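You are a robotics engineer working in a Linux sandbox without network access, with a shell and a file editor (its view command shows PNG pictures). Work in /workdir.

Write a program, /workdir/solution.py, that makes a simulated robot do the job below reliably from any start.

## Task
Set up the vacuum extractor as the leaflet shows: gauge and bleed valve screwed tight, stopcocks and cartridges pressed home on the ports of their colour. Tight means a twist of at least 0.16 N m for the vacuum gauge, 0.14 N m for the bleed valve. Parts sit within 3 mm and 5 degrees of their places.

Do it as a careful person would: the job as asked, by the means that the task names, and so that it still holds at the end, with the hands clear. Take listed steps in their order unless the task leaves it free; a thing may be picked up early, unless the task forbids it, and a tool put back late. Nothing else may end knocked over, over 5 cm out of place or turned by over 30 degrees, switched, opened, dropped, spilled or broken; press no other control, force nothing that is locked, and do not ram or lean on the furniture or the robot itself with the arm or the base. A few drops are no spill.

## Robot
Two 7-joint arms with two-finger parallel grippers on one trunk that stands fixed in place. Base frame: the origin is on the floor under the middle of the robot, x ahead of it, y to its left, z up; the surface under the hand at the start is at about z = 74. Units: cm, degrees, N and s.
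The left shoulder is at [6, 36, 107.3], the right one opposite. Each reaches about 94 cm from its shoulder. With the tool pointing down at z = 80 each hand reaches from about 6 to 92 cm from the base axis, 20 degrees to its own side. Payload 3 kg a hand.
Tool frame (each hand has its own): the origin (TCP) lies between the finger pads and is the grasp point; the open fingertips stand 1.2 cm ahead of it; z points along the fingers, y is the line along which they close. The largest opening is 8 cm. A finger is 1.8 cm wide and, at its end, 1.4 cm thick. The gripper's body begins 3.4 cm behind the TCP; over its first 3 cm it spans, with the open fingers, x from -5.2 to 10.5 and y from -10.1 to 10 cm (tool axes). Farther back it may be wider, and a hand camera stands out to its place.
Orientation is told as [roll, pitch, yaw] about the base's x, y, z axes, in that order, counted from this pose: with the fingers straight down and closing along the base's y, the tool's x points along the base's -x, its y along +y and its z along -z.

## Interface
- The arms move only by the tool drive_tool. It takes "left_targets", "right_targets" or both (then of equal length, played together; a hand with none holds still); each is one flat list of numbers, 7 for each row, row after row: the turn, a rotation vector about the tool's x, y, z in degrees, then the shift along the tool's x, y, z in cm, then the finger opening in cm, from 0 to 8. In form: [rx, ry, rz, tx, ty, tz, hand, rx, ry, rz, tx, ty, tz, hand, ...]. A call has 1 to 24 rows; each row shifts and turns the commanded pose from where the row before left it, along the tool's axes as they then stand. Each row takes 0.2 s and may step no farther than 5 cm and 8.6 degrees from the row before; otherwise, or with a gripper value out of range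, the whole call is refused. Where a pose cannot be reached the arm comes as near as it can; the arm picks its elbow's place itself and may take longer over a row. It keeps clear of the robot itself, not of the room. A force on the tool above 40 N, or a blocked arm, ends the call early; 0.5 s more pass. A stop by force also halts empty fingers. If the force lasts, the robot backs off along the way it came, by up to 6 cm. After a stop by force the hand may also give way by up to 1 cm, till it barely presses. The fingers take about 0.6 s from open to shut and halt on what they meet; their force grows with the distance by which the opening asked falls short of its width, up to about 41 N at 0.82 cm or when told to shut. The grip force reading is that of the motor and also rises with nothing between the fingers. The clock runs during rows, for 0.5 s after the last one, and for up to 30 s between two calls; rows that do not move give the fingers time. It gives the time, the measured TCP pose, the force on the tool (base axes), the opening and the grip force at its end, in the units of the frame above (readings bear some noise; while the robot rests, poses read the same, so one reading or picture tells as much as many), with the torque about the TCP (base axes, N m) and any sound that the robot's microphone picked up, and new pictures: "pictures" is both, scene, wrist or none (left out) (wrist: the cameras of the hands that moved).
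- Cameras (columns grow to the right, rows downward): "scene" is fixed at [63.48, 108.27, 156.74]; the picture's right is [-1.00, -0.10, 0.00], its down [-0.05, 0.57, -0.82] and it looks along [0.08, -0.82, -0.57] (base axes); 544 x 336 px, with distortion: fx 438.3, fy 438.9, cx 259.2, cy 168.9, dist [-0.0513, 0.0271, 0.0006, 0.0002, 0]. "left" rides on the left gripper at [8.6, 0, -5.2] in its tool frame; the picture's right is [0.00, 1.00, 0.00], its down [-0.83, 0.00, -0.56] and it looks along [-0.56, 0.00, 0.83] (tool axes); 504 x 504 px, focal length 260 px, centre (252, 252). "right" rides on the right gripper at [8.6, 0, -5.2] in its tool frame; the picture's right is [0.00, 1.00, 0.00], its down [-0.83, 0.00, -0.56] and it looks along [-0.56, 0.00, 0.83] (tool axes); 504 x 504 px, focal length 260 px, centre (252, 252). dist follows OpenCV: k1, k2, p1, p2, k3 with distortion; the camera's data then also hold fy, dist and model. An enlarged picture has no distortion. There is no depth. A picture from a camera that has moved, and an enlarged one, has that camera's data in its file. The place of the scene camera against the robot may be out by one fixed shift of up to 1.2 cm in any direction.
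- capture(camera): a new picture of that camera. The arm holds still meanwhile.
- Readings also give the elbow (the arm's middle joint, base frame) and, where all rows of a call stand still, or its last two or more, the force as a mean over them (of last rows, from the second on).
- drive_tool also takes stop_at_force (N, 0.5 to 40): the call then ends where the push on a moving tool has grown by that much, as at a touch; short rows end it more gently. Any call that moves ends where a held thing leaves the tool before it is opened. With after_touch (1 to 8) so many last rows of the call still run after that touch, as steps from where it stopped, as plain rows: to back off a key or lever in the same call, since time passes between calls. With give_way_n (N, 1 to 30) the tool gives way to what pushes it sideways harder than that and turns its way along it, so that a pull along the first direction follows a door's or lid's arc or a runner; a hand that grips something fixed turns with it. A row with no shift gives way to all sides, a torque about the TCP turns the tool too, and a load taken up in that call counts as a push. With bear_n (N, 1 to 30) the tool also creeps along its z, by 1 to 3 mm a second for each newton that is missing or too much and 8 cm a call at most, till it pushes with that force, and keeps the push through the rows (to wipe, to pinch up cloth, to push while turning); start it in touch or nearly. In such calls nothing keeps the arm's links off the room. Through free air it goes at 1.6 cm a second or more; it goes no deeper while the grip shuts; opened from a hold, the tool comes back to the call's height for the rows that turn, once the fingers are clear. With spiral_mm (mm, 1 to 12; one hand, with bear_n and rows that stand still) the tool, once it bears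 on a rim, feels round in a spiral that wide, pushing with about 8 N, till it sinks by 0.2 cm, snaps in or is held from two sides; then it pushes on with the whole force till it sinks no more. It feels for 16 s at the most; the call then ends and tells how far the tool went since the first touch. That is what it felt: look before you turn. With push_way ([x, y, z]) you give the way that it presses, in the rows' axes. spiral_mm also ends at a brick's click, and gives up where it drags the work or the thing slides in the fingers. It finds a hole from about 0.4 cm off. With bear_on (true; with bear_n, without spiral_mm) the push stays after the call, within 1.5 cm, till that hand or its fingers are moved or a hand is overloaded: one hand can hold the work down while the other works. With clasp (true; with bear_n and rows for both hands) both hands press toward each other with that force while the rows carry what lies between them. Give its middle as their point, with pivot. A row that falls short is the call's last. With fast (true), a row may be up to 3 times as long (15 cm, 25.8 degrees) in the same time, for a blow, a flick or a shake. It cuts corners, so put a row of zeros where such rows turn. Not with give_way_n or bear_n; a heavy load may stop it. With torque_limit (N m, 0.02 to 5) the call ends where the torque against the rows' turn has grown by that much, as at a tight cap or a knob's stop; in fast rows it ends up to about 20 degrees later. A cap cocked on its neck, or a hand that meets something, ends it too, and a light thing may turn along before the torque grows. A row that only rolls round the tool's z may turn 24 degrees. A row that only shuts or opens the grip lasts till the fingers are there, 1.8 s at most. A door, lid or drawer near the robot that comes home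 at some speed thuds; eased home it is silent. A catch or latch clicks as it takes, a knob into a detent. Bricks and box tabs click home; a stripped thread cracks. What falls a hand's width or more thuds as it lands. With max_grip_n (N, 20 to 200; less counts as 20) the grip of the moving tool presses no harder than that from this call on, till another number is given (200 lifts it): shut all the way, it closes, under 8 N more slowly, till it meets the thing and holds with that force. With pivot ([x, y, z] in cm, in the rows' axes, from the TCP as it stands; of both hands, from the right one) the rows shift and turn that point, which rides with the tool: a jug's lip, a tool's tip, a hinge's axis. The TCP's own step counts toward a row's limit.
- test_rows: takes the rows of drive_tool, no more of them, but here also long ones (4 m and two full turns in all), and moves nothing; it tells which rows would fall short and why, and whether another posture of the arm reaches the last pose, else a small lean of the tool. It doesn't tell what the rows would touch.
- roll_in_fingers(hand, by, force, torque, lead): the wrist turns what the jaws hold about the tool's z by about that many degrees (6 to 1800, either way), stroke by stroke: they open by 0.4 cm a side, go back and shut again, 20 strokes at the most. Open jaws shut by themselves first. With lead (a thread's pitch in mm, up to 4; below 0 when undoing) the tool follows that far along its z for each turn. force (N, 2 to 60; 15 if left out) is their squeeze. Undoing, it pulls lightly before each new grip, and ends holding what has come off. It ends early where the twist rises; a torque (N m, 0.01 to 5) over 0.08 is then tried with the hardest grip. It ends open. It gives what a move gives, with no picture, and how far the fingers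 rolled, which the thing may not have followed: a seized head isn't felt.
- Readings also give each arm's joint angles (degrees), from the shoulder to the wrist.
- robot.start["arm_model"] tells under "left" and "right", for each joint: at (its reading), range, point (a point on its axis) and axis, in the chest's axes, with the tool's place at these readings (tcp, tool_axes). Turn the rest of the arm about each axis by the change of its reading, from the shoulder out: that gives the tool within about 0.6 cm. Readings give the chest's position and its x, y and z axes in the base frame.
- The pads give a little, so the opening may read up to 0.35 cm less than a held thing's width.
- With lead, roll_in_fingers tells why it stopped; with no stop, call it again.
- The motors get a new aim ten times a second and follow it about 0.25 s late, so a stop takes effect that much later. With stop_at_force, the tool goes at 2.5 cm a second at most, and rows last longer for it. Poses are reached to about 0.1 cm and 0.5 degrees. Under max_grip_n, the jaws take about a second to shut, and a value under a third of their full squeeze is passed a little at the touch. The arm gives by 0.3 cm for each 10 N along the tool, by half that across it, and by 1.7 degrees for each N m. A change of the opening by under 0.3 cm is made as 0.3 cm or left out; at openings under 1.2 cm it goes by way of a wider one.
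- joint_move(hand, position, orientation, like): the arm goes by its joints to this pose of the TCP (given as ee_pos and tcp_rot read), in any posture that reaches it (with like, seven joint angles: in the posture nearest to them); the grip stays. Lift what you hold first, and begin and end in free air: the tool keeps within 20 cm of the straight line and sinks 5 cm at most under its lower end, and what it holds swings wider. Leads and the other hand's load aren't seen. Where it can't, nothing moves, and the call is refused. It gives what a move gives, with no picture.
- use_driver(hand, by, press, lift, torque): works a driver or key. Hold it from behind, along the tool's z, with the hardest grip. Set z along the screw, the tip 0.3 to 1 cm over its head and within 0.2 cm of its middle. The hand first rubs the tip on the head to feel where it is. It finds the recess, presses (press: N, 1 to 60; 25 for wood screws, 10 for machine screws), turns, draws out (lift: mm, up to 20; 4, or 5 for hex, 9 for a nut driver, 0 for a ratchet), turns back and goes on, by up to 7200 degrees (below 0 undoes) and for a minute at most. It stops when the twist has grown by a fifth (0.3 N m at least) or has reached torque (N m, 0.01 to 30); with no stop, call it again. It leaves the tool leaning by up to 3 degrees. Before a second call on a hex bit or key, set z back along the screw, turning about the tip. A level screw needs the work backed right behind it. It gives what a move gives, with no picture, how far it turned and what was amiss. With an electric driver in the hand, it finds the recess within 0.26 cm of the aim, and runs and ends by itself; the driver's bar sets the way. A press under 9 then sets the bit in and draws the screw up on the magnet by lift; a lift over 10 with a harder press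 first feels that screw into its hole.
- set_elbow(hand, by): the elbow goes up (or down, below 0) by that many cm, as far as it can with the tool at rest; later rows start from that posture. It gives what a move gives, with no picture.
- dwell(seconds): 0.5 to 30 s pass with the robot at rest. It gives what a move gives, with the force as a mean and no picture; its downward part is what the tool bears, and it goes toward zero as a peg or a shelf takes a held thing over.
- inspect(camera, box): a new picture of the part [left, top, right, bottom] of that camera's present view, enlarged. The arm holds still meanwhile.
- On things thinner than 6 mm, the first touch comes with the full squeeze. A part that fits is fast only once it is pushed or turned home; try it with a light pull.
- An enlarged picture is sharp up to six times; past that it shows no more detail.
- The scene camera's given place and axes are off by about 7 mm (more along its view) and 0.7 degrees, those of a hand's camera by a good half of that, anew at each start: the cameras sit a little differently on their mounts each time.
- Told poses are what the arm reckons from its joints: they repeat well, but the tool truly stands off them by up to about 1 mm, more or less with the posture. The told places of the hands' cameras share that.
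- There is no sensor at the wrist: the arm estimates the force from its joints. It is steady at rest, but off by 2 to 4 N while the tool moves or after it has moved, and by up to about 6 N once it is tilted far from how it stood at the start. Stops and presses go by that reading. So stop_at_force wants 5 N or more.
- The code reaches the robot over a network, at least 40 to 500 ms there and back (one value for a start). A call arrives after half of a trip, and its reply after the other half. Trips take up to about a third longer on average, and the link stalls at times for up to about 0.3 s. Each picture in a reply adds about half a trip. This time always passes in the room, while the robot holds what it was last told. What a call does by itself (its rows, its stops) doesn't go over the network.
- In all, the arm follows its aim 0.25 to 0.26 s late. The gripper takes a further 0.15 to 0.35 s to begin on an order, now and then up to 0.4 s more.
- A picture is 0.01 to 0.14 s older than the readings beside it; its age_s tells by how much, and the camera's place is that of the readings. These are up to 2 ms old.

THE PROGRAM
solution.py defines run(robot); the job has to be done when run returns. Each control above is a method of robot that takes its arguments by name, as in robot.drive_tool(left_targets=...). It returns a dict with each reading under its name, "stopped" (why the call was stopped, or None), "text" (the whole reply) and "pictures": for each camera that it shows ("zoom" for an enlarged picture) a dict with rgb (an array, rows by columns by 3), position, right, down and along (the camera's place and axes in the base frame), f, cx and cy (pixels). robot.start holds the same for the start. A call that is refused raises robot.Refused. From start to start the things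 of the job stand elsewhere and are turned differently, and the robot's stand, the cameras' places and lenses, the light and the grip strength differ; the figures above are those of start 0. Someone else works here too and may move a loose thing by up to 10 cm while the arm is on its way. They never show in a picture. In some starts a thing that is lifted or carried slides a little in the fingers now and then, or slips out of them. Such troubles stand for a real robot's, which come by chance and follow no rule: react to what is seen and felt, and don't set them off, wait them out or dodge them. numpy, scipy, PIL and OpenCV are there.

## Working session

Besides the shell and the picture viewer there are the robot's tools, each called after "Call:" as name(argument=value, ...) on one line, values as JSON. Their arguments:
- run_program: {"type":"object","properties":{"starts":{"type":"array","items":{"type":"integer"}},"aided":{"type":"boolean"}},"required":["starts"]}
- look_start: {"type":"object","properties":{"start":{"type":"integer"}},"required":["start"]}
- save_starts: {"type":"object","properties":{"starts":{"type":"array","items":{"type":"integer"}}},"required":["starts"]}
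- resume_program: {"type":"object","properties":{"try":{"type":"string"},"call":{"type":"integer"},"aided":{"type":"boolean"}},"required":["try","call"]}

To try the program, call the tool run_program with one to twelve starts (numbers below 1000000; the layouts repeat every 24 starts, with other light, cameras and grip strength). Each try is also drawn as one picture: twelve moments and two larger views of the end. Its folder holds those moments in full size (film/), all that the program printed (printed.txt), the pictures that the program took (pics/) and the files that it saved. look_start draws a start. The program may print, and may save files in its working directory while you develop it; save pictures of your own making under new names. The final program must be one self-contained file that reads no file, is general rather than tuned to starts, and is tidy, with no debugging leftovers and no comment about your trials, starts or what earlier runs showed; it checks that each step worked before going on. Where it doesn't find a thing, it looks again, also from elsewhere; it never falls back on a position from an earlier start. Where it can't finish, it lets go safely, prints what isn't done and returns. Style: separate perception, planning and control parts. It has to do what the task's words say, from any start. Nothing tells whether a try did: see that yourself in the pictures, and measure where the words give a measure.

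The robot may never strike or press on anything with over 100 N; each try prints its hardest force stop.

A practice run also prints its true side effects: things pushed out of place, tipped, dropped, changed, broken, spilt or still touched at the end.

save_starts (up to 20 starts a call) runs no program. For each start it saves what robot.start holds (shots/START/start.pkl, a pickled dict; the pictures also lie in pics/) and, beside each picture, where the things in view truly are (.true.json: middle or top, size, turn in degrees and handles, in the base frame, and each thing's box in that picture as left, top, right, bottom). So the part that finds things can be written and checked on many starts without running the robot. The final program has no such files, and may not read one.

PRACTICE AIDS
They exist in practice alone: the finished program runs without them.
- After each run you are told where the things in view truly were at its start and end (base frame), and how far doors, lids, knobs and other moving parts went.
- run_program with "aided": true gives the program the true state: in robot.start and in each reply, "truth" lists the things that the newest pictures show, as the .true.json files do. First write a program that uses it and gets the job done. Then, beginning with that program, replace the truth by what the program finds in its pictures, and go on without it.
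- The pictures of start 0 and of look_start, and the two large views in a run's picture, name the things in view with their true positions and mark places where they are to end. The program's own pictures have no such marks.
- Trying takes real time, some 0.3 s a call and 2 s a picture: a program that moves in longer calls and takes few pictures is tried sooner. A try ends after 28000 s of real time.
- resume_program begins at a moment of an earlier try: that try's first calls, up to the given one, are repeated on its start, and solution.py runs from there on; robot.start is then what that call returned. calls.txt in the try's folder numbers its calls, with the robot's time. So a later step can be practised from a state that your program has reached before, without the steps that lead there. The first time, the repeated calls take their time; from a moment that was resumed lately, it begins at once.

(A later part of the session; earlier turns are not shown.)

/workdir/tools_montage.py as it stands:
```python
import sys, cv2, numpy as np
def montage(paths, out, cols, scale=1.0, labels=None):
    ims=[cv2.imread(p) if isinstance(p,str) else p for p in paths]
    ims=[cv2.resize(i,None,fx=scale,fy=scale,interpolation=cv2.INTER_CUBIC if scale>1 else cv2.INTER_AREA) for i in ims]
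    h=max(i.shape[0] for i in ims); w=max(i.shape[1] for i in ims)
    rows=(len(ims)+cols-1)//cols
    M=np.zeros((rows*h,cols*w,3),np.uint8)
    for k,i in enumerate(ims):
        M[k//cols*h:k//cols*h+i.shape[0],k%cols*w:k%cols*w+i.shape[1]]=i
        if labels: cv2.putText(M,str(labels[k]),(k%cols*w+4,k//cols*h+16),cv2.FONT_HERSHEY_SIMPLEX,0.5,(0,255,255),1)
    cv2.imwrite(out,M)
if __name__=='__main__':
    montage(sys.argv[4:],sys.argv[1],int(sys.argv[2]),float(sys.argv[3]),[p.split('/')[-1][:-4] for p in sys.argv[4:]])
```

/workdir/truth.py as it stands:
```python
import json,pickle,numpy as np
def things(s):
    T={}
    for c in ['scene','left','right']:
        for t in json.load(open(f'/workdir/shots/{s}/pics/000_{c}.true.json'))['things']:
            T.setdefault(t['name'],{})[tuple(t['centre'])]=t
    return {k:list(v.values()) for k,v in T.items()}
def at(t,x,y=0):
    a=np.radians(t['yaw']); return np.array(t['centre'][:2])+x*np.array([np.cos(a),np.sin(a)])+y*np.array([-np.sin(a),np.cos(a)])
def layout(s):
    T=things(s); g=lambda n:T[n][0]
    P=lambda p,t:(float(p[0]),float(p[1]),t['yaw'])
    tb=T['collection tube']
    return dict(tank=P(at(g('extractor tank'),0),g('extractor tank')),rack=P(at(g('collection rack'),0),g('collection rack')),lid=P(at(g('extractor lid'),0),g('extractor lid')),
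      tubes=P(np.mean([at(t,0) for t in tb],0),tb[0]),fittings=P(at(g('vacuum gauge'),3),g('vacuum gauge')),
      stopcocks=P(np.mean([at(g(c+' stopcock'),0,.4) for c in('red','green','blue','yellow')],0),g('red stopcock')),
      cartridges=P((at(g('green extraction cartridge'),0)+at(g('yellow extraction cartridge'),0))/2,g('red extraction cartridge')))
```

```bash
cd /workdir && sed -n 331,580p src/5_job.py; cat devtail.py; cat tmp/b1.py; cat rep2.sh
```

```text
            self.measure_seat(arm, seat)
            arm.move(raised(seat.pose @ inv(part.local), seat.depth + 0.5))

    def insert(self, arm, part, seat, grope=False):
        """Lowers the held part into the seat with a light push."""
        goal = seat.pose @ inv(part.local)
        arm.heard = ""
        arm.feel(raised(goal, -seat.push / 20), step=0.5, stop_at_force=seat.push)
        if grope and (arm.pose - goal)[2, 3] > seat.play:
            arm.drive([np.zeros(6)] * 2, bear_n=8, spiral_mm=3, push_way=(-arm.pose[2, :3]).tolist())
            arm.feel(raised(arm.pose, (goal - arm.pose)[2, 3] - seat.push / 20), step=0.5, stop_at_force=seat.push)
        left = (arm.pose - goal)[2, 3]
        if left > seat.play and "snap" not in arm.heard:
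            arm.rise(max(1, seat.depth + 1 - left))
            raise Trouble(f"the {part} stopped {left:.1f} cm short of its seat")

    def deliver(self, arm, part, seat):
        """Gets the held part into a seat; gives the seat, turned as the part is, or None if it does not go in."""
        for attempt in range(4):
            tool = plan_place(part.kind, part.local, seat, arm.side, self.others(part))[1]
            if tool is None:
                break
            met = seat._replace(spot=inv(seat.base.pose) @ tool @ part.local)
            try:
                self.bring(arm, part, met)
                self.insert(arm, part, met, attempt > 0 and part.kind not in LONG)
                return met
            except Trouble as trouble:
                if not arm.still_holds():
                    raise
                print(trouble)
        return None

    def fasten(self, arm, part, seat):
        """Screws or presses the inserted part home, if it is of that kind, and lets go of it."""
        if part.kind in PUSH_FITS:
            for force in (20, 30):
                if "snap" not in arm.heard:
                    arm.feel(raised(arm.pose, -2.4), step=0.15, stop_at_force=force)
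            if "snap" not in arm.heard:
                raise Trouble(f"the {part} did not snap home")
            # The hand backs off after a touch; the lid must not hang from it when the fingers open.
            arm.move(raised(arm.pose, min(0, (seat.pose - part.pose)[2, 3]) - 0.05))
        part.put(seat.pose, seat.base)
        if part.kind not in THREADS:
            arm.grip(OPENING[part.kind])
        elif not arm.screw(*THREADS[part.kind]):
            raise Trouble(f"the {part} does not get tight")
        part.fast = part.kind in (*THREADS, *PUSH_FITS)
        arm.rise(4)

    def pick_up(self, part):
        """Takes up a small part that lies about."""
        side, tool, opening = plan_rescue(part, free_slots(part), self.others(part))
        arm = self.arms[side]
        arm.jaws = opening
        self.travel(arm, raised(tool, 6))
        self.seize(arm, part, inv(part.pose) @ tool, 0.3, opening)
        arm.rise(4, 1.0)
        self.measure_held(arm, part, settled_grips(part))

    def set_down(self, arm, part):
        """Stands the held part in a free slot of its holder, or else lays it on the bench."""
        slot = plan_stand(part.kind, part.local, free_slots(part), arm.side, self.others(part))[1]
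        if slot is None or self.deliver(arm, part, slot) is None:
            self.travel(arm, raised(plan_lay(part.kind, part.local, arm.side, self.others(part)), 3))
            self.lower(arm, part)
        self.abandon(arm, part)

    def lower(self, arm, part):
        """Lowers a part, if it is still held, until it touches what is below."""
        with suppress(Trouble):
            if arm.still_holds():
                arm.feel(raised(arm.pose, BENCH - 0.2 - part.points()[:, 2].min()), step=0.5, stop_at_force=6)

    def abandon(self, arm, part):
        """Opens the fingers and lifts them off a part, whose place is then in doubt."""
        part.put(part.pose, None)
        part.lost = True
        if arm.jaws == 0:
            arm.grip(max(OPENING[part.kind], arm.opening + 0.9))
        arm.feel(*[raised(arm.pose, 4)] * 2, step=1.5)


TRIES = 10


class Fitter(Handler):
    """Carries out single steps, and mends what goes wrong in them."""

    def draw_tank(self):
        """Draws the tank to where both hands reach all its ports."""
        arm, tank = self.arms["left"], self.the("tank")
        for _ in range(TRIES):
            place = plan_tank(tank, self.others(tank))
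            if apart(place, tank.pose)[0] < 1.5:
                return
            try:
                self.carry_tank(arm, tank, place)
            except Moved as trouble:
                print(trouble)
            except Trouble as trouble:
                print(trouble)
                self.lower(arm, tank)
                self.abandon(arm, tank)
                tank.pose, tank.lost = standing(tank.pose), False
                self.search(arm, [tank], tank.pose[:2, 3], (13, 13))
        raise Trouble("the tank could not be drawn within reach")

    def carry_tank(self, arm, tank, place):
        arm.jaws = OPENING["tank"]
        self.sight(arm, tank, raised(tank_grip(np.eye(4)), 9))
        hold = tank_grip(upright(tank.pose))
        arm.move(raised(hold, 2.5))
        arm.move(hold, step=1, stop_at_force=8)
        arm.grasp(tank, 0.3, WIDTH["tank"] + 0.25)
        goal = place @ inv(tank.local)
        arm.move(raised(arm.pose, 0.9), step=0.3)
        body = apply(tank.local, tank.shape.skin(1.0))
        arm.move(*route(raised(hold, 0.9), raised(goal, 0.9), arm.side, body, self.others(tank), BENCH, 1.2), step=1.5)
        arm.move(raised(goal, 0.5))
        arm.move(raised(arm.pose, -0.9), step=0.2)
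        tank.put(place, None)
        arm.grip(OPENING["tank"])
        self.sight(arm, tank, raised(tank_grip(np.eye(4)), 9))

    def install(self, part, base, spot):
        """Fits a part at a spot of its base."""
        seat = Seat(base, spot, *ENTRY[part.kind])
        for _ in range(TRIES):
            try:
                self.make_ready(part, seat)
                self.fit(self.arms[SIDE[part.kind]], part, seat)
                return
            except Missing:
                raise
            except Moved as trouble:
                print(trouble)
            except Trouble as trouble:
                print(trouble)
                self.regroup(part)
        raise Trouble(f"the {part} could not be fitted")

    def make_ready(self, part, seat):
        """Sees to it that the part's place is known and that it stands there, ready to be taken."""
        for _ in range(5):
            if isinstance(part.carrier, Arm):
                self.set_down(part.carrier, part)
            if part.lost:
                self.find(part, seat)
            if part.carrier is not None or part.kind in LONG:
                return
            self.pick_up(part)
        raise Trouble(f"the {part} could not be stood up")

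    def fit(self, arm, part, seat):
        seated = part.carrier is seat.base
        if seated and (part.fast or part.kind not in (*THREADS, *PUSH_FITS)):
            return
        self.take(arm, part, seat)
        if seated and part.kind in THREADS:
            self.insert(arm, part, seat)
        else:
            arm.rise(4, 1.0)
            seat = self.deliver(arm, part, seat)
            if seat is None:
                raise Trouble(f"the {part} does not go in")
        self.fasten(arm, part, seat)
        mark = self.measure_seated(arm, part)[0]
        distance, angle = apart(seat.spot, part.local)
        if mark < 0.3 or distance > 0.45 or angle > 5:
            raise Trouble(f"the {part} does not sit as it should")
        part.local = frame(*part.local[:2, 3], seat.spot[2, 3], yaw_of(part.local)) if part.kind in LONG else seat.spot

    def regroup(self, part):
        """After a mishap: unless the part is still held, draws the hand off it."""
        arm = min(self.arms.values(), key=lambda arm: apart(arm.pose, part.pose)[0])
        if not arm.still_holds():
            self.abandon(arm, part)


class Job(Fitter):
    """The leaflet's steps."""

    def __init__(self, robot):
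        super().__init__(robot)
        self.ports = {}
        self.steps = [("finding the things", self.find_things), ("the rack", self.fit_rack),
                      ("the tubes", self.fit_tubes), ("the lid", self.fit_lid),
                      ("the gauge and the bleed valve", self.screw_fittings),
                      ("the stopcocks", self.fit_stopcocks), ("the cartridges", self.fit_cartridges)]

    def find_things(self):
        self.survey(self.arms["right"], "lid")
        self.ports = self.read_ports(self.arms["right"])
        self.survey(self.arms["left"], "rack")

    def fit_rack(self):
        self.draw_tank()
        self.install(self.the("rack"), self.the("tank"), frame(0, 0, TANK_FLOOR))

    def fit_tubes(self):
        for tube, x in zip(self.every("tube"), sorted(PORTS, key=abs)):
            self.install(tube, self.the("rack"), frame(x, 0, RACK_BASE))

    def fit_lid(self):
        self.draw_tank()
        self.install(self.the("lid"), self.the("tank"), frame(0, 0, TANK_RIM - LID_UNDERSIDE))

    def screw_fittings(self):
        for kind, x in BOSSES.items():
            self.install(self.the(kind), self.the("lid"), frame(x, 0, BOSS_TOP - STEM))

    def fit_by_colour(self, kind, height):
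        self.read_colours(self.arms[SIDE[kind]], kind)
        for part in sorted(self.every(kind), key=lambda part: self.ports[part.colour]):
            self.install(part, self.the("lid"), frame(self.ports[part.colour], 0, height))

    def fit_stopcocks(self):
        self.fit_by_colour("stopcock", STOPCOCK_FOOT)

    def fit_cartridges(self):
        self.fit_by_colour("cartridge", CARTRIDGE_FOOT)

    def leave(self):
        """Puts down what is still held and takes the hands away."""
        for arm in self.arms.values():
            for part in list(arm.load):
                try:
                    self.set_down(arm, part)
                except Trouble:
                    self.lower(arm, part)
                    self.abandon(arm, part)
            with suppress(Trouble):
                self.park(arm)


def run(robot):
    job = Job(robot)
    for index, (_, step) in enumerate(job.steps):
        try:
            step()
        except Trouble as trouble:
            print(f"{trouble}; not done: " + ", ".join(name for name, _ in job.steps[index:]))
            break
    job.leave()


# ---------------------------------------------------------------- dev only
import pickle as _pk, traceback as _tb, time as _time
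LOG = []; NCALL = [0]
import builtins as _bi
_lf = []
def print(*a):
    if not _lf: _lf.append(open('log.txt', 'w'))
    _bi.print(*a, file=_lf[0], flush=True)
def say(arm, tag=''):
    r = arm.readings; h = arm.side
    st = (r.get('stopped') or '').replace('the force on the tool changed by as much as was asked', 'touch').split('; the commanded')[0].replace('stopped in ', '')
    print(tag, 'call', NCALL[0], 't', r['time'], r[h+'_ee_pos'], r[h+'_tcp_rot'], 'F', r[h+'_ft_force'], 'Tz', r[h+'_wrist_torque'][2], 'o', r[h+'_opening'], r[h+'_finger_force'], st[:130], r.get('heard') or '')
def keep(view, tag, items=()):
    LOG.append(dict(tag=tag, rgb=cv2.imencode('.jpg', view.rgb, [1, 97, cv2.IMWRITE_JPEG_SAMPLING_FACTOR, cv2.IMWRITE_JPEG_SAMPLING_FACTOR_444])[1].ravel(), told=view.told, pose=view.pose, f=view.focal, centre=view.centre, screens=[(s.solids, p) for s, p in view.screens],
                    marks=[view.project(view.edges(s, p)[0]) for s, p in items], poses=[p for s, p in items], call=NCALL[0]))
def ps(p): return '(%.2f %.2f %.2f | yaw %.2f tilt %.2f)' % (*p[:3, 3], yaw_of(p), tilt_of(p))
def pl(p): return '(%.2f %.2f %.2f | dir %.0f tilt %.1f)' % (*p[:3, 3], bearing(p[:, 2]), tilt_of(p))
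def dump(): _pk.dump(LOG, open('log.pkl', 'wb'))
def _wrap(name):
    f = getattr(Job, name)
    def g(self, arm, x, *a, **k):
        thing = x.base if name == 'measure_seat' else x
        before = thing.pose.copy()
        out = f(self, arm, x, *a, **k)
        mark, view = out
        d = inv(arm.pose if name == 'measure_held' else upright(before))
        ch = (d @ thing.pose)[:3, 3] - (d @ before)[:3, 3]
        extra = part_colour(view, thing, thing.pose) if thing.colour and name == 'measure' else ''
        print('  [%d] %s %s %.2f %s change %s rot %s' % (len(LOG), name, thing, mark, ps(thing.pose), ch.round(2), rotvec(d @ thing.pose @ inv(before) @ inv(d)).round(2)), extra)
        keep(view, f'{name} {thing}', [(thing.whole, thing.pose)]); LOG[-1]['tool'] = arm.pose; LOG[-1]['before'] = before
        return out
    setattr(Job, name, g)
for _n in ('locate', 'measure', 'measure_held', 'measure_seat', 'measure_seated'): _wrap(_n)
_sb = search_bench
def search_bench(view, shape, middle, spans):
    r = _sb(view, shape, middle, spans)
    print('  [%d] search %.2f %s next %.2f' % (len(LOG), r[0][0], ps(r[0][1]), max([b for b, Q in r if apart(Q, r[0][1])[0] > 1] + [0])))
    keep(view, 'search', [(shape, r[0][1])]); return r
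_cal = calibrate
def calibrate(groups, shape, poses):
    c, P = _cal(groups, shape, poses)
    print('  calib', c[:3, 3].round(2), rotvec(c).round(2), ps(P), [round(agreement([v], shape, P), 2) for g in groups for v in g]); return c, P
_fp = fit_perched
def fit_perched(views, part, spot):
    m, P = _fp(views, part, spot)
    print('  [%d] perched %s %.2f %s off %s' % (len(LOG), part, m, ps(P), (P - spot)[:3, 3].round(2)))
    for v in views: keep(v, f'perched {part}', [(part.shape, P)])
    return m, P
_tt = telltales
def telltales(view, part, things, count):
    r = _tt(view, part, things, count)
    print('  [%d] telltales %s' % (len(LOG), part), [p.round(1).tolist() for p in r]); keep(view, f'overview {part}')
    LOG[-1]['marks'] = [view.project(np.array(r))] if r else []; LOG[-1]['things'] = [(t.kind, t.pose) for t in things]; LOG[-1]['lost'] = part.pose
    return r
_so = Job.settle_on
def _s(self, part, views, fits):
    fits = sorted(fits, key=first, reverse=True); ok = _so(self, part, views, fits)
    P = part.pose if ok else fits[0][1]
    print('  [%d] settle %s %s' % (len(LOG), part, ok), pl(P), [(round(m, 2), round(tilt_of(p)), round(clearance(apply(p, part.shape.skin()), [t for t in self.others(part) if t is not part.home]), 2)) for m, p in fits[:3]])
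    for v in views: keep(v, f'settle {part}', [(part.shape, P)]); LOG[-1]['things'] = [(t.kind, t.pose) for t in self.others(part)]
    return ok
Job.settle_on = _s
def truth_of(J, part):
    T = {}
    for cam in ('scene', 'left', 'right'):
        for t in J.arms['left'].robot.capture(camera=cam).get('truth', []):
            if part.kind in t['name'] and (part.colour or '') in t['name']: T[tuple(t['centre'])] = (t['centre'], t['yaw'], t['tilt'])
    known = [apply(t.pose, (0, 0, t.shape.height / 2)) for t in J.others(part) if t.kind == part.kind]
    return [t for t in T.values() if all(np.linalg.norm(t[0] - q) > 1 for q in known)]
_find = Job.find
def _f(self, part, seat):
    mark(self, 'find ' + str(part)); print('  lost at', ps(part.pose))
    try: _find(self, part, seat)
    finally: print('  FOUND' if not part.lost else '  NOT FOUND', part, 'on', part.carrier, 'mid', apply(part.pose, (0, 0, part.shape.height / 2)).round(1), pl(part.pose), 'truth', truth_of(self, part) if 'truth' in self.arms['left'].robot.start else '')
Job.find = _f
_pr = plan_rescue
def plan_rescue(part, slots, things):
    t = _time.process_time(); side, tool, opening = _pr(part, slots, things)
    print('  rescue', side, 'lean', split(tool, side).round(0), 'hold', (inv(part.pose) @ tool)[:3, 3].round(2), 'axis in tool', (inv(tool) @ part.pose)[:3, 2].round(2), opening, 'cpu %.0f' % (_time.process_time() - t))
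    return side, tool, opening
_pl = plan_lay
def plan_lay(kind, grip, side, things):
    t = _time.process_time(); tool = _pl(kind, grip, side, things)
    print('  lay', side, tool[:3, 3].round(1), split(tool, side).round(0), pl(tool @ grip), 'cpu %.0f' % (_time.process_time() - t)); return tool
_call = Arm.call
def _c(self, control, **a):
    s = _call(self, control, **a)
    if s or control != 'drive_tool' or self.readings.get('heard'): say(self, '    ' + control[:5] + ' ' + str({k: v for k, v in a.items() if 'targets' not in k and k not in ('hand', 'push_way')}) + ' ' + str(self.readings.get('fingers rolled', '') if control != 'drive_tool' else ''))
    self.readings.pop('heard', None)
    return s
Arm.call = _c
_mv = Arm.move
def _m(self, *goals, **k):
    _mv(self, *goals, **k); d, a = apart(self.pose, goals[-1])
    if d > 0.9 or a > 2.5: print('    !short %.2f cm %.1f deg' % (d, a), goals[-1][:3, 3].round(1), split(goals[-1], self.side).round(0), 'margin %.1f' % reach_margin(goals[-1], self.side), self.readings['text'][:200].replace('\n', ' '))
Arm.move = _m
_gr = Arm.grasp
def _g(self, thing, *a):
    try: _gr(self, thing, *a)
    finally: print('    grasp', thing, 'o', self.opening, 'call', NCALL[0])
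Arm.grasp = _g
_ins = Job.insert
def _i(self, arm, part, seat, *a):
    try: _ins(self, arm, part, seat, *a)
    finally: print('    inserted', seat.base, ps(inv(seat.pose) @ part.pose), 'lean %.0f' % np.linalg.norm(split(arm.pose, arm.side)[:3]), 'yaw %.0f' % split(arm.pose, arm.side)[3], 'o', arm.opening)
Job.insert = _i
class Counted:
    def __init__(s, robot): s.r = robot; s.start = robot.start; s.Refused = robot.Refused
    def __getattr__(s, n):
        def f(**k): NCALL[0] += 1; return getattr(s.r, n)(**k)
        return f
def state_of(J):
    idx = lambda c: J.things.index(c) if c in J.things else (c.side if c is not None else None)
    return dict(things=[(t.kind, t.colour, t.pose.round(5).tolist(), idx(t.carrier), idx(t.home), t.lost, t.fast, [h.round(4).tolist() for h in t.bad_holds]) for t in J.things], arms=[(a.correction.tolist(), a.jaws, a.width) for a in J.arms.values()], ports=J.ports, done=[J.things.index(t) for t in DONE], call=NCALL[0])
DONE = []
def load_state(J, S):
    J.things = [Thing(e[0], np.array(e[2])) for e in S['things']]
    for t, (k, c, p, i, h, lost, fast, bad) in zip(J.things, S['things']):
        t.colour, t.lost, t.fast, t.home, t.bad_holds = c, lost, fast, None if h is None else J.things[h], [np.array(b) for b in bad]
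        if i is not None: t.put(np.array(p), J.arms[i] if isinstance(i, str) else J.things[i])
    for a, (c, j, w) in zip(J.arms.values(), S['arms']): a.correction, a.jaws, a.width = np.array(c), j, w
    J.ports = S['ports']; DONE[:] = [J.things[i] for i in S['done']]; NCALL[0] = S['call']
_T0 = _time.time(); STATES = {}
def mark(J, name):
    print('== %s call %d t %.0f real %.0f cpu %.0f' % (name, NCALL[0], J.arms['left'].readings['time'], _time.time() - _T0, _time.process_time()))
    STATES[NCALL[0]] = state_of(J); _pk.dump(STATES, open('states.pkl', 'wb'))
_inst = Job.install
def _in(self, part, *a):
    if part in DONE: return
    mark(self, str(part)); _inst(self, part, *a); DONE.append(part)
Job.install = _in
_dt = Job.draw_tank
def _d(self): mark(self, 'tank'); return _dt(self)
Job.draw_tank = _d

# forced slips: SLIPS[part] = rows of motion after the grasp at which the fingers open for a moment
SLIPS = {}
_drive = Arm.drive
def _dr(self, rows, **o):
    part = self.load[0] if self.load else None
    if part in SLIPS and not o and any(np.abs(r).max() > 0 for r in rows):
        k = SLIPS[part]
        if k >= len(rows): SLIPS[part] -= len(rows)
        else:
            del SLIPS[part]
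            rows = [*rows, *[np.zeros(6)] * 3][:k + 3][-24:]; k = len(rows) - 3
            self.call('drive_tool', **{self.side + '_targets': [float(v) for i, r in enumerate(rows) for v in (*r, 0 if i < k else min(8, self.width + 1))]})
            print('!! FORCED SLIP', part, ps(part.pose))
            rows = [np.zeros(6)] * 6
    return _drive(self, rows, **o)
Arm.drive = _dr
SEED = 1; MODES = ['rt', 'lg', 'sc']

def run(robot):
    J = Job(Counted(robot)); rng = np.random.default_rng(int(abs(robot.start['left_ee_pos'][0]) * 1000) + SEED)
    mode = MODES[int(rng.integers(len(MODES)))]; print('MODE', mode)
    def attempt(part, base, spot, slip):
        if slip: SLIPS[part] = int(rng.integers(1, 18))
        try: J.install(part, base, spot); print('RESULT ok', part, 'slip' if slip else ''); return True
        except Exception:
            print('RESULT FAIL', part, _tb.format_exc()[-600:]); SLIPS.pop(part, None)
            J.leave(); part.lost = True
            if part.carrier is not None: part.put(part.pose, None)
    try:
        J.find_things(); J.draw_tank(); tank, rack, lid = map(J.the, ('tank', 'rack', 'lid'))
        if 'r' in mode or 't' in mode:
            if attempt(rack, tank, frame(0, 0, TANK_FLOOR), 'r' in mode) and 't' in mode:
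                for tube, x in list(zip(J.every('tube'), sorted(PORTS, key=abs)))[:3]: attempt(tube, rack, frame(x, 0, RACK_BASE), True)
        if set(mode) & set('lgsc'):
            J.draw_tank()
            if attempt(lid, tank, frame(0, 0, TANK_RIM - LID_UNDERSIDE), 'l' in mode):
                if 'g' in mode:
                    for kind, x in BOSSES.items(): attempt(J.the(kind), lid, frame(x, 0, BOSS_TOP - STEM), True)
                if 's' in mode or 'c' in mode:
                    J.read_colours(J.arms['right'], 'stopcock'); ok = []
                    for part in sorted(J.every('stopcock'), key=lambda part: J.ports[part.colour])[:2]:
                        if attempt(part, lid, frame(J.ports[part.colour], 0, STOPCOCK_FOOT), 's' in mode): ok.append(part.colour)
                    if 'c' in mode:
                        J.read_colours(J.arms['right'], 'cartridge')
                        for part in J.every('cartridge'):
                            if part.colour in ok: attempt(part, lid, frame(J.ports[part.colour], 0, CARTRIDGE_FOOT), True)
        J.leave(); print('DONE')
    except Exception:
        print(_tb.format_exc()[-900:])
    mark(J, 'end'); dump()
#!/bin/sh
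# rep2.sh RUN FROM-PATTERN LINES : condensed recovery log
awk "/$2/,0" runs/*$1/log.txt | grep -vE "locate|lost at|search [0-9]|perched .* 0\.[012]|^  File|telltales" | sed -E 's/np.float64//g; s/ \(the readings.*//; s/ \((left|right) hand\)//; s/ real [0-9]+ cpu [0-9]+//; s/ change .*rot/ rot/' | cut -c1-${4:-175} | head -${3:-50}
```

```bash
cd /workdir && cat src/[1-5]_*.py > solution.py && python -c "import solution" && awk 'length > 120 {print FILENAME": "FNR": "length}' solution.py
```

```text
solution.py: 833: 121
solution.py: 1229: 123
```

Call:
run_program(starts=[64,59])

```text
start 64: the program ran to its end; ended at 798 s after 340 calls; force stops 0; side effects: none; picture: runs/029_start64/film.png
truly, at the start (base frame, cm): extractor tank middle [73.2, 9.9, 79.8], turned -88.0 degrees; collection rack middle [58.8, 34.0, 79.0], turned -93.0 degrees; collection tube middle [83.3, 33.8, 79.3], turned -88.0 degrees; collection tube middle [83.4, 29.3, 79.3], turned -88.0 degrees; collection tube middle [83.6, 24.8, 79.3], turned -88.0 degrees; collection tube middle [83.8, 20.3, 79.3], turned -88.0 degrees; extractor lid middle [62.2, -28.8, 76.6], turned -76.0 degrees; vacuum gauge middle [70.7, 36.1, 76.5], turned -107.0 degrees; bleed valve middle [69.0, 30.4, 76.4], turned -107.0 degrees; red stopcock middle [73.2, -18.2, 76.3], turned -100.0 degrees; yellow stopcock middle [74.9, -9.3, 76.3], turned -100.0 degrees; green stopcock middle [72.4, -22.6, 76.3], turned -100.0 degrees; blue stopcock middle [74.0, -13.8, 76.3], turned -100.0 degrees; red extraction cartridge middle [86.3, -20.2, 78.2], turned -57.0 degrees; yellow extraction cartridge middle [91.2, -27.7, 78.2], turned -57.0 degrees; green extraction cartridge middle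 [83.8, -16.4, 78.2], turned -57.0 degrees
truly, at the end (base frame, cm): extractor tank middle [66.0, 9.0, 79.8], turned -70.0 degrees; collection rack middle [66.1, 9.0, 80.0], turned -70.0 degrees; collection tube middle [65.2, 11.6, 80.2], turned -140.0 degrees; collection tube middle [67.1, 6.3, 80.2], turned -60.0 degrees; collection tube middle [63.9, 15.2, 80.2], turned -80.0 degrees; collection tube middle [68.4, 2.8, 80.2], turned -140.0 degrees; extractor lid middle [65.9, 8.9, 85.9], turned -70.0 degrees; vacuum gauge middle [62.4, 18.7, 89.4], turned -68.0 degrees; bleed valve middle [69.5, -0.9, 89.3], turned -108.0 degrees; red stopcock middle [63.3, 14.9, 88.7], turned -69.0 degrees; yellow stopcock middle [64.6, 11.4, 88.7], turned -69.0 degrees; green stopcock middle [66.5, 6.1, 88.7], turned -71.0 degrees; blue stopcock middle [67.8, 2.5, 88.7], turned -70.0 degrees; red extraction cartridge middle [63.7, 15.1, 93.3], turned -60.0 degrees; yellow extraction cartridge middle [65.0, 11.5, 93.3], turned 49.0 degrees; green extraction cartridge middle [66.9, 6.3, 93.3], turned -140.0 degrees

start 59: the program ran to its end; ended at 845 s after 350 calls; force stops 0; side effects: none; picture: runs/029_start59/film.png
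truly, at the start (base frame, cm): extractor tank middle [79.6, 5.1, 79.8], turned -71.0 degrees; collection rack middle [60.0, 37.0, 79.0], turned -88.0 degrees; collection tube middle [78.4, 43.1, 79.3], turned -79.0 degrees; collection tube middle [79.2, 38.6, 79.3], turned -79.0 degrees; collection tube middle [80.1, 34.2, 79.3], turned -79.0 degrees; collection tube middle [80.9, 29.8, 79.3], turned -79.0 degrees; extractor lid middle [61.1, -12.7, 76.6], turned -78.0 degrees; vacuum gauge middle [69.4, 30.1, 76.5], turned -101.0 degrees; bleed valve middle [68.2, 24.2, 76.4], turned -101.0 degrees; red stopcock middle [70.9, -25.0, 76.3], turned -95.0 degrees; yellow stopcock middle [71.7, -16.0, 76.3], turned -95.0 degrees; green stopcock middle [70.5, -29.5, 76.3], turned -95.0 degrees; blue stopcock middle [71.3, -20.5, 76.3], turned -95.0 degrees; red extraction cartridge middle [84.6, -17.0, 78.2], turned -102.0 degrees; yellow extraction cartridge middle [82.7, -25.8, 78.2], turned -102.0 degrees; green extraction cartridge middle [85.6, -12.6, 78.2], turned -102.0 degrees
truly, at the end (base frame, cm): extractor tank middle [69.4, 3.3, 79.8], turned -80.0 degrees; collection rack middle [69.4, 3.2, 80.0], turned -80.0 degrees; collection tube middle [68.9, 6.0, 80.2], turned -61.0 degrees; collection tube middle [69.9, 0.5, 80.2], turned -60.0 degrees; collection tube middle [68.2, 9.7, 80.2], turned -51.0 degrees; collection tube middle [70.6, -3.3, 80.2], turned -50.0 degrees; extractor lid middle [69.3, 3.3, 85.9], turned -80.0 degrees; vacuum gauge middle [67.5, 13.5, 89.4], turned -80.0 degrees; bleed valve middle [71.1, -6.9, 89.3], turned -99.0 degrees; red stopcock middle [67.8, 9.7, 88.7], turned -79.0 degrees; yellow stopcock middle [68.5,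 6.0, 88.7], turned -79.0 degrees; green stopcock middle [69.4, 0.5, 88.7], turned -81.0 degrees; blue stopcock middle [70.1, -3.3, 88.7], turned -79.0 degrees; red extraction cartridge middle [68.2, 9.8, 93.3], turned -80.0 degrees; yellow extraction cartridge middle [68.9, 6.1, 93.3], turned -91.0 degrees; green extraction cartridge middle [69.8, 0.5, 93.2], turned -160.0 degrees
```

```bash
cd /workdir && ./rep2.sh 028_start102 "== rack" 40; echo; ./rep2.sh 028_start107 "== rack" 30; echo; ./rep2.sh 028_start103 "== lid" 30; cat pick.py dev.py
```

```text
== rack call 42 t 103
  [12] measure rack 0.87 (59.52 33.31 73.98 | yaw -84.35 tilt 0.10) rot [ 0.05  0.07 -0.01] 
    grasp rack o 1.32 call 49
!! FORCED SLIP rack (72.03 11.10 87.31 | yaw -80.85 tilt 0.44)
the rack slipped in the fingers
== find rack call 56 t 130
  [17] settle rack False (66.84 5.74 74.96 | dir 33 tilt 24.3) [(0.16, 24, (-2.58)), (0.16, 19, (-2.62)), (0.14, 19, (-1.52))]
  [20] settle rack False (66.58 7.62 77.22 | dir 1 tilt 20.7) [(0.1, 21, (-0.3)), (0.08, 24, (-0.3)), (0.08, 24, (-3.64))]
  [23] settle rack False (81.51 6.86 75.61 | dir -6 tilt 31.9) [(0.32, 32, (-3.33)), (0.29, 32, (-2.14)), (0.28, 30, (-2.96))]
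  [26] settle rack False (68.86 -0.87 75.33 | dir -179 tilt 14.9) [(0.15, 15, (-0.5)), (0.13, 15, (-2.15)), (0.13, 16, (-1.23))]
  [29] settle rack False (84.45 32.28 74.20 | dir -170 tilt 17.0) [(0.1, 17, (-1.75)), (0.09, 13, (-1.94)), (0.08, 22, (-1.93))]
  [32] settle rack False (73.20 17.01 73.58 | dir -155 tilt 18.3) [(0.11, 18, (-2.32)), (0.1, 22, (-2.68)), (0.1, 23, (-4.53))]
  [35] settle rack False (67.09 4.85 73.15 | dir 24 tilt 24.0) [(0.12, 24, (-3.4)), (0.12, 24, (-1.83)), (0.11, 32, (-0.5))]
  [38] settle rack False (71.07 16.96 77.28 | dir -1 tilt 22.3) [(0.18, 22, (-0.96)), (0.17, 22, (-0.97)), (0.16, 22, (-0.3))]
  NOT FOUND rack on None mid [72.  11.1 92.4] (72.03 11.11 87.38 | dir 79 tilt 0.4) truth [([83.0, 8.9, 76.0], -63.0, 106)]
RESULT FAIL rack lution.py", line 2047, in _in
    mark(self, str(part)); _inst(self, part, *a); DONE.append(part)
                           ~~~~~^^^^^^^^^^^^^^^^
    self.make_ready(part, seat)
    ~~~~~~~~~~~~~~~^^^^^^^^^^^^
    self.find(part, seat)
    ~~~~~~~~~^^^^^^^^^^^^
    try: _find(self, part, seat)
         ~~~~~^^^^^^^^^^^^^^^^^^
    raise Missing(f"the {part} is not to be found")
<run_path>.Missing: the rack is not to be found

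DONE
== end call 126 t 509

== rack call 40 t 96
  [11] measure rack 0.86 (60.10 37.08 74.01 | yaw -88.07 tilt 0.10) rot [0.08 0.04 0.01] 
    grasp rack o 1.33 call 47
!! FORCED SLIP rack (70.80 14.94 87.21 | yaw -74.38 tilt 0.41)
the rack slipped in the fingers
== find rack call 54 t 123
  [16] settle rack False (73.97 18.20 77.39 | dir -106 tilt 18.2) [(0.28, 18, (0.12)), (0.24, 25, (-1.4)), (0.22, 16, (-0.62))]
  [19] settle rack False (73.68 17.87 78.38 | dir -94 tilt 27.3) [(0.26, 27, (-0.3)), (0.26, 20, (-0.59)), (0.24, 17, (-0.78))]
  [22] settle rack False (73.99 18.34 77.15 | dir -106 tilt 18.2) [(0.26, 18, (-0.15)), (0.25, 22, (-0.58)), (0.25, 18, (0.0))]
  [25] settle rack False (67.05 8.10 73.53 | dir -154 tilt 15.1) [(0.21, 15, (-1.62)), (0.21, 15, (-1.59)), (0.2, 15, (-1.71))]
  [28] settle rack False (60.44 -6.31 76.31 | dir 164 tilt 26.7) [(0.25, 27, (-1.16)), (0.23, 24, (-0.82)), (0.21, 24, (-0.53))]
  [31] settle rack False (68.50 4.93 73.26 | dir -162 tilt 23.7) [(0.2, 24, (-2.33)), (0.18, 26, (-2.6)), (0.17, 28, (-1.32))]
  [34] settle rack False (73.38 18.69 77.20 | dir -167 tilt 8.0) [(0.26, 8, (-0.46)), (0.23, 18, (-0.62)), (0.22, 26, (-0.78))]
  [37] settle rack False (55.64 16.70 75.31 | dir -165 tilt 20.0) [(0.12, 20, (-1.21)), (0.11, 18, (-0.67)), (0.11, 19, (-1.56))]
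  NOT FOUND rack on None mid [70.8 14.9 92.2] (70.79 14.92 87.22 | dir -33 tilt 0.3) truth [([75.0, 19.2, 78.6], -38.0, 82)]
RESULT FAIL rack lution.py", line 2047, in _in
    mark(self, str(part)); _inst(self, part, *a); DONE.append(part)
                           ~~~~~^^^^^^^^^^^^^^^^
    self.make_ready(part, seat)
    ~~~~~~~~~~~~~~~^^^^^^^^^^^^
    self.find(part, seat)
    ~~~~~~~~~^^^^^^^^^^^^
    try: _find(self, part, seat)
         ~~~~~^^^^^^^^^^^^^^^^^^
    raise Missing(f"the {part} is not to be found")
<run_path>.Missing: the rack is not to be found

DONE
== end call 129 t 495

== lid call 42 t 101
  [12] measure lid 0.85 (60.33 -23.74 74.02 | yaw -94.24 tilt 0.05) rot [-0.04  0.    0.02] 
    grasp lid o 6.88 call 50
!! FORCED SLIP lid (68.91 -2.84 87.18 | yaw -78.04 tilt 0.33)
the lid slipped in the fingers
== find lid call 57 t 134
  [21] settle lid False (70.39 -4.54 73.86 | dir 44 tilt 8.8) [(0.09, 9, (-1.42)), (0.09, 18, (-0.64)), (0.09, 18, (-0.73))]
  [24] settle lid False (78.65 -18.56 78.88 | dir 23 tilt 15.8) [(0.12, 16, (-0.62)), (0.09, 23, (-0.67)), (0.09, 20, (-0.52))]
  [27] settle lid False (64.66 1.52 76.80 | dir 45 tilt 26.2) [(0.1, 26, (-1.99)), (0.08, 24, (-0.58)), (0.08, 24, (-0.3))]
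  [30] settle lid False (59.04 0.89 76.97 | dir 47 tilt 27.0) [(0.18, 27, (-1.99)), (0.18, 27, (-2.85)), (0.16, 27, (-3.06))]
  [33] settle lid False (67.85 -6.35 73.92 | dir -15 tilt 18.0) [(0.11, 18, (-1.58)), (0.11, 21, (-1.72)), (0.09, 21, (-1.75))]
  [36] settle lid False (70.85 -9.34 78.03 | dir -13 tilt 26.3) [(0.18, 26, (-0.83)), (0.17, 27, (-0.29)), (0.13, 28, (-1.03))]
  [39] settle lid False (67.17 -10.37 78.98 | dir -7 tilt 19.9) [(0.12, 20, (-0.3)), (0.1, 27, (-0.47)), (0.09, 20, (-0.3))]
  [42] settle lid False (55.23 -15.41 76.27 | dir 115 tilt 18.8) [(0.11, 19, (-1.5)), (0.11, 28, (-1.71)), (0.1, 12, (-0.87))]
  NOT FOUND lid on None mid [68.9 -2.8 89.8] (68.94 -2.83 87.22 | dir 87 tilt 0.2) truth [([67.0, -5.4, 85.9], -98.0, 2)]
RESULT FAIL lid olution.py", line 2047, in _in
    mark(self, str(part)); _inst(self, part, *a); DONE.append(part)
                           ~~~~~^^^^^^^^^^^^^^^^
    self.make_ready(part, seat)
    ~~~~~~~~~~~~~~~^^^^^^^^^^^^
    self.find(part, seat)
    ~~~~~~~~~^^^^^^^^^^^^
    try: _find(self, part, seat)
         ~~~~~^^^^^^^^^^^^^^^^^^
    raise Missing(f"the {part} is not to be found")
<run_path>.Missing: the lid is not to be found

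DONE
== end call 138 t 580
"""python pick.py COLS SCALE MARKS run:index ... -> tmp/m.png"""
import sys,pickle,cv2,glob
from tools_montage import montage
cols,scale,marks=int(sys.argv[1]),float(sys.argv[2]),int(sys.argv[3])
ims=[];tags=[];cache={}
for a in sys.argv[4:]:
    run,idx=a.split(':')
    if run not in cache: cache[run]=pickle.load(open(sorted(glob.glob(f'runs/*{run}/log.pkl'))[-1],'rb'))
    for i in idx.split(','):
        p=cache[run][int(i)]
        im=cv2.convertScaleAbs(cv2.imdecode(p['rgb'],1)[...,::-1],alpha=1.3)
        for m in p.get('marks',[]) if marks else []:
            for u in m: cv2.circle(im,tuple((u*16).astype(int)),12,(255,0,255),-1,cv2.LINE_AA,4)
        ims.append(im);tags.append(f"{run[-7:]} {i}:{p['tag']}")
montage(ims,'tmp/m.png',cols,scale,tags)
"""helpers for offline work: from dev import *"""
import glob,pickle,time
_src=''.join(open(f).read() for f in sorted(glob.glob('/workdir/src/[1-5]_*.py')))
exec(compile(_src,'solution','exec'))
from tools_montage import montage
from truth import layout
def overlay(view,items,gain=1.3,r=14):
    im=cv2.convertScaleAbs(view.rgb[...,::-1],alpha=gain)
    for shape,pose in items:
        for u in view.project(view.edges(shape,pose)[0]): cv2.circle(im,tuple((u*16).astype(int)),r,(255,0,255),-1,cv2.LINE_AA,4)
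    return im
def load_view(p):
    v=View.__new__(View); v.rgb=p['rgb'] if p['rgb'].ndim==3 else cv2.imdecode(p['rgb'],1); v.smooth=cv2.GaussianBlur(v.rgb.astype(np.float32),(0,0),0.8)
    v.told,v.pose,v.focal,v.centre=p['told'],p['pose'],p['f'],p['centre']; v.size=np.array(v.rgb.shape[1::-1]); v.fields={}; v.screens=[]
    for sol,P in p['screens']:
        s=Shape(); s.solids=sol; v.screens.append((s,P))
    return v
def logs(run): return pickle.load(open(glob.glob(f'/workdir/runs/*{run}*/log.pkl')[-1],'rb'))
def world(run,call):
    S=pickle.load(open(glob.glob(f'/workdir/runs/*{run}*/states.pkl')[-1],'rb'))[call]
    T=[Thing(e[0],np.array(e[2])) for e in S['things']]
    for t,(k,c,p,i,h,lost,fast,bad) in zip(T,S['things']):
        t.colour,t.lost,t.fast,t.home,t.bad_holds=c,lost,fast,None if h is None else T[h],[np.array(b) for b in bad]
        if isinstance(i,int): t.put(np.array(p),T[i])
    return T
```

```bash
cd /workdir && python pick.py 3 0.8 0 028_start102:16,23,24 028_start107:15,16,17 028_start103:20,21,22; grep -h -A3 "FORCED\|slipped" runs/02[03]_*/log.txt | grep -E "slipped|FOUND" | head -30; ls runs | tail -50 | tr '\n' ' '
```

```text
the blue stopcock slipped in the fingers
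the tank slipped in the fingers
017_start3 018_start2 019_start2 020_start25 020_start29 020_start31 020_start32 020_start35 020_start36 020_start37 020_start38 020_start40 020_start41 020_start42 020_start43 021_start0 022_start25 022_start31 022_start35 022_start36 022_start38 022_start41 023_start48 023_start53 023_start55 023_start56 023_start59 023_start60 023_start62 023_start64 023_start66 023_start67 023_start68 023_start70 024_start59 025_start59 026_start56 027_start56 028_start100 028_start101 028_start102 028_start103 028_start104 028_start105 028_start106 028_start107 028_start108 028_start109 029_start59 029_start64 
```

View /workdir/tmp/m.png

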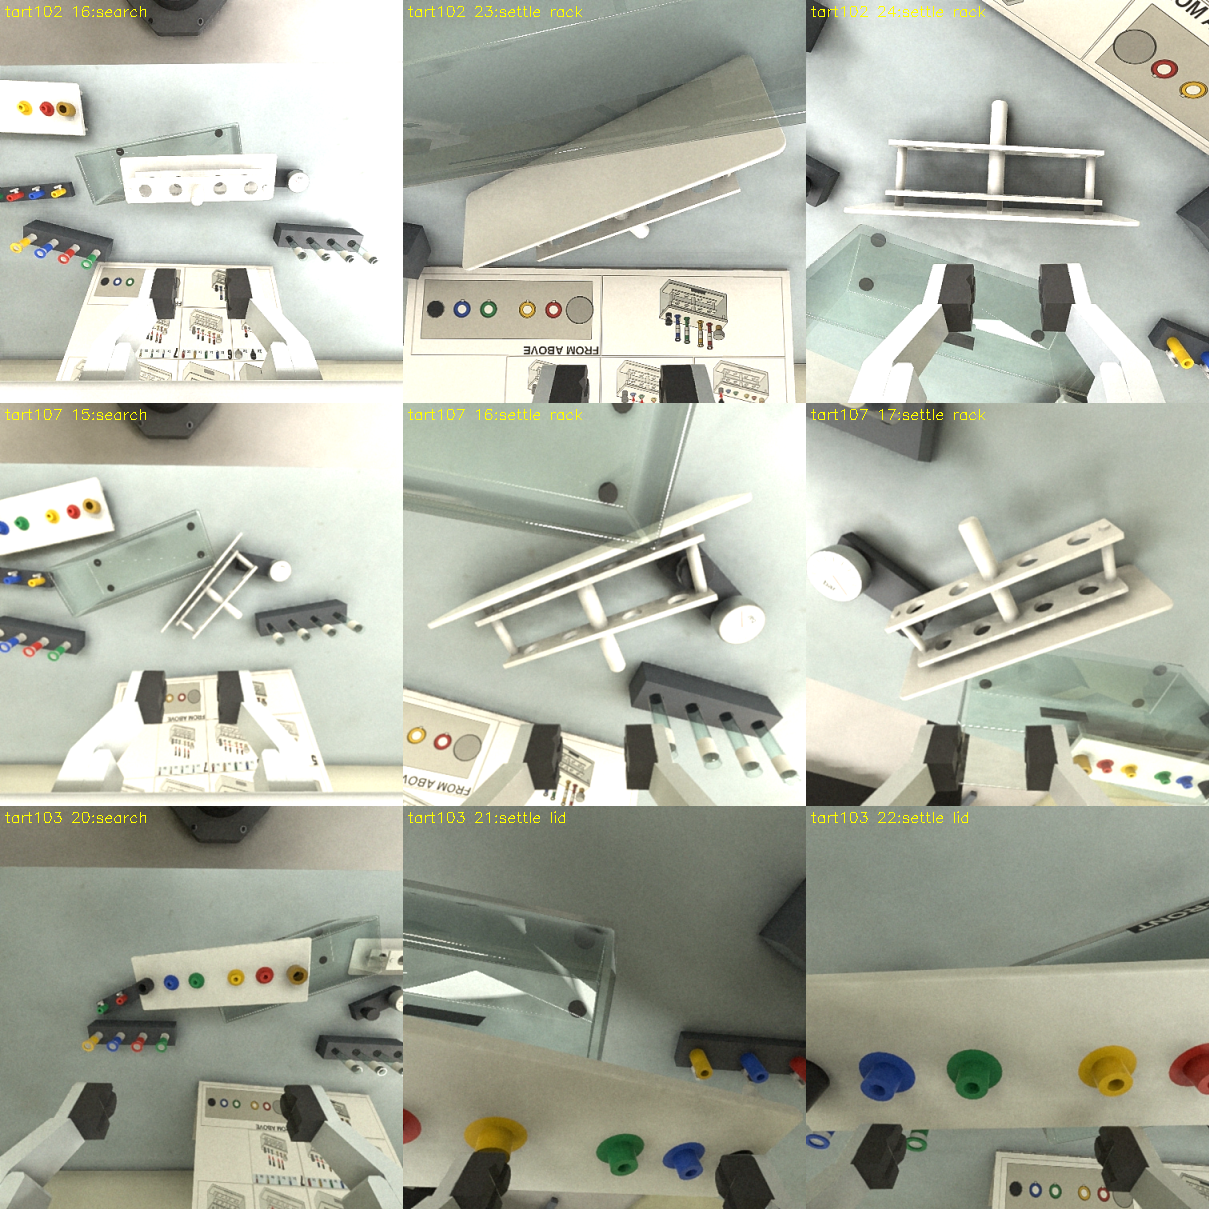

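```bash
cd /workdir && for f in runs/0[12]*/printed.txt runs/02[0-7]*/log.txt; do grep -iE "slipped|left the tool|leaves the|has left" $f | head -3 | cut -c1-220 | sed "s|^|$f: |"; done; cat runs/029_start59/printed.txt runs/029_start64/printed.txt
```

```text
runs/017_start0/printed.txt:     drive {}  call 239 t 622.5 [74.62, -31.34, 82.76] [0.2, 0.2, 60.0] F [-1.3, -0.2, -1.5] Tz -0.07 o 0.0 31.2 stopped in row 5 (right hand): the held thing left the tool; the commanded pose is now the measured one snap
runs/017_start0/printed.txt: the green stopcock slipped from the fingers
runs/017_start0/printed.txt:     raise Trouble(f"the {thing} slipped from the fingers")
runs/020_start29/printed.txt:     drive {}  call 134 t 317.5 [63.84, -23.72, 82.62] [0.1, 0.0, 8.2] F [-2.2, 1.0, -0.6] Tz -0.03 o 0.99 0.0 stopped in row 5 (right hand): the held thing left the tool; the commanded pose is now the measured one 
runs/020_start29/printed.txt: the lid slipped from the fingers
runs/020_start29/printed.txt: !! recover call 134 t 317.5 [63.84, -23.72, 82.62] [0.1, 0.0, 8.2] F [-2.2, 1.0, -0.6] Tz -0.03 o 0.99 0.0 stopped in row 5 (right hand): the held thing left the tool; the commanded pose is now the measured one 
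runs/020_start36/printed.txt: the tank slipped from the fingers
runs/020_start37/printed.txt:     drive {}  call 48 t 116.2 [59.84, 35.4, 87.41] [-0.2, 0.0, 7.7] F [0.1, 0.8, 0.2] Tz -0.01 o 0.0 33.7 stopped in row 5 (left hand): the held thing left the tool; the commanded pose is now the measured one 
runs/020_start37/printed.txt: the rack slipped from the fingers
runs/020_start37/printed.txt: !! recover call 48 t 116.2 [59.84, 35.4, 87.41] [-0.2, 0.0, 7.7] F [0.1, 0.8, 0.2] Tz -0.01 o 0.0 33.7 stopped in row 5 (left hand): the held thing left the tool; the commanded pose is now the measured one 
runs/020_start38/printed.txt:     drive {}  call 189 t 360.9 [78.9, 25.56, 90.35] [-0.3, 0.0, -63.5] F [0.2, 0.2, 1.2] Tz -0.08 o 0.0 31.4 stopped in row 5 (left hand): the held thing left the tool; the commanded pose is now the measured one 
runs/020_start38/printed.txt: the gauge slipped from the fingers
runs/020_start38/printed.txt: !! recover call 189 t 360.9 [78.9, 25.56, 90.35] [-0.3, 0.0, -63.5] F [0.2, 0.2, 1.2] Tz -0.08 o 0.0 31.4 stopped in row 5 (left hand): the held thing left the tool; the commanded pose is now the measured one 
runs/020_start40/printed.txt: the tank slipped from the fingers
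runs/020_start43/printed.txt:     drive {}  call 192 t 571.4 [71.96, -16.43, 91.29] [0.1, 0.0, 90.6] F [0.8, -0.5, -0.2] Tz -0.05 o 0.0 23.9 stopped in row 7 (right hand): the held thing left the tool; the commanded pose is now the measured one thud
runs/020_start43/printed.txt: the red stopcock slipped from the fingers
runs/020_start43/printed.txt: !! recover call 192 t 571.4 [71.96, -16.43, 91.29] [0.1, 0.0, 90.6] F [0.8, -0.5, -0.2] Tz -0.05 o 0.0 23.9 stopped in row 7 (right hand): the held thing left the tool; the commanded pose is now the measured one thud
runs/022_start31/log.txt:     drive {}  call 236 t 509.1 [70.74, -15.13, 82.47] [0.3, 0.4, 55.0] F [-0.5, -0.9, -0.3] Tz -0.04 o 0.0 32.2 stopped in row 4 (right hand): the held thing left the tool; the commanded pose is now the measured one thud
runs/022_start31/log.txt: the yellow stopcock slipped from the fingers
runs/023_start55/log.txt:     drive {}  call 251 t 647.7 [72.47, -17.32, 91.28] [-0.2, -0.4, 114.6] F [-1.1, -1.5, -1.2] Tz 0.03 o 0.0 26.9 row 5 (right hand): the held thing left the tool 
runs/023_start55/log.txt: the blue stopcock slipped in the fingers
runs/023_start67/log.txt: the tank slipped in the fingers
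```

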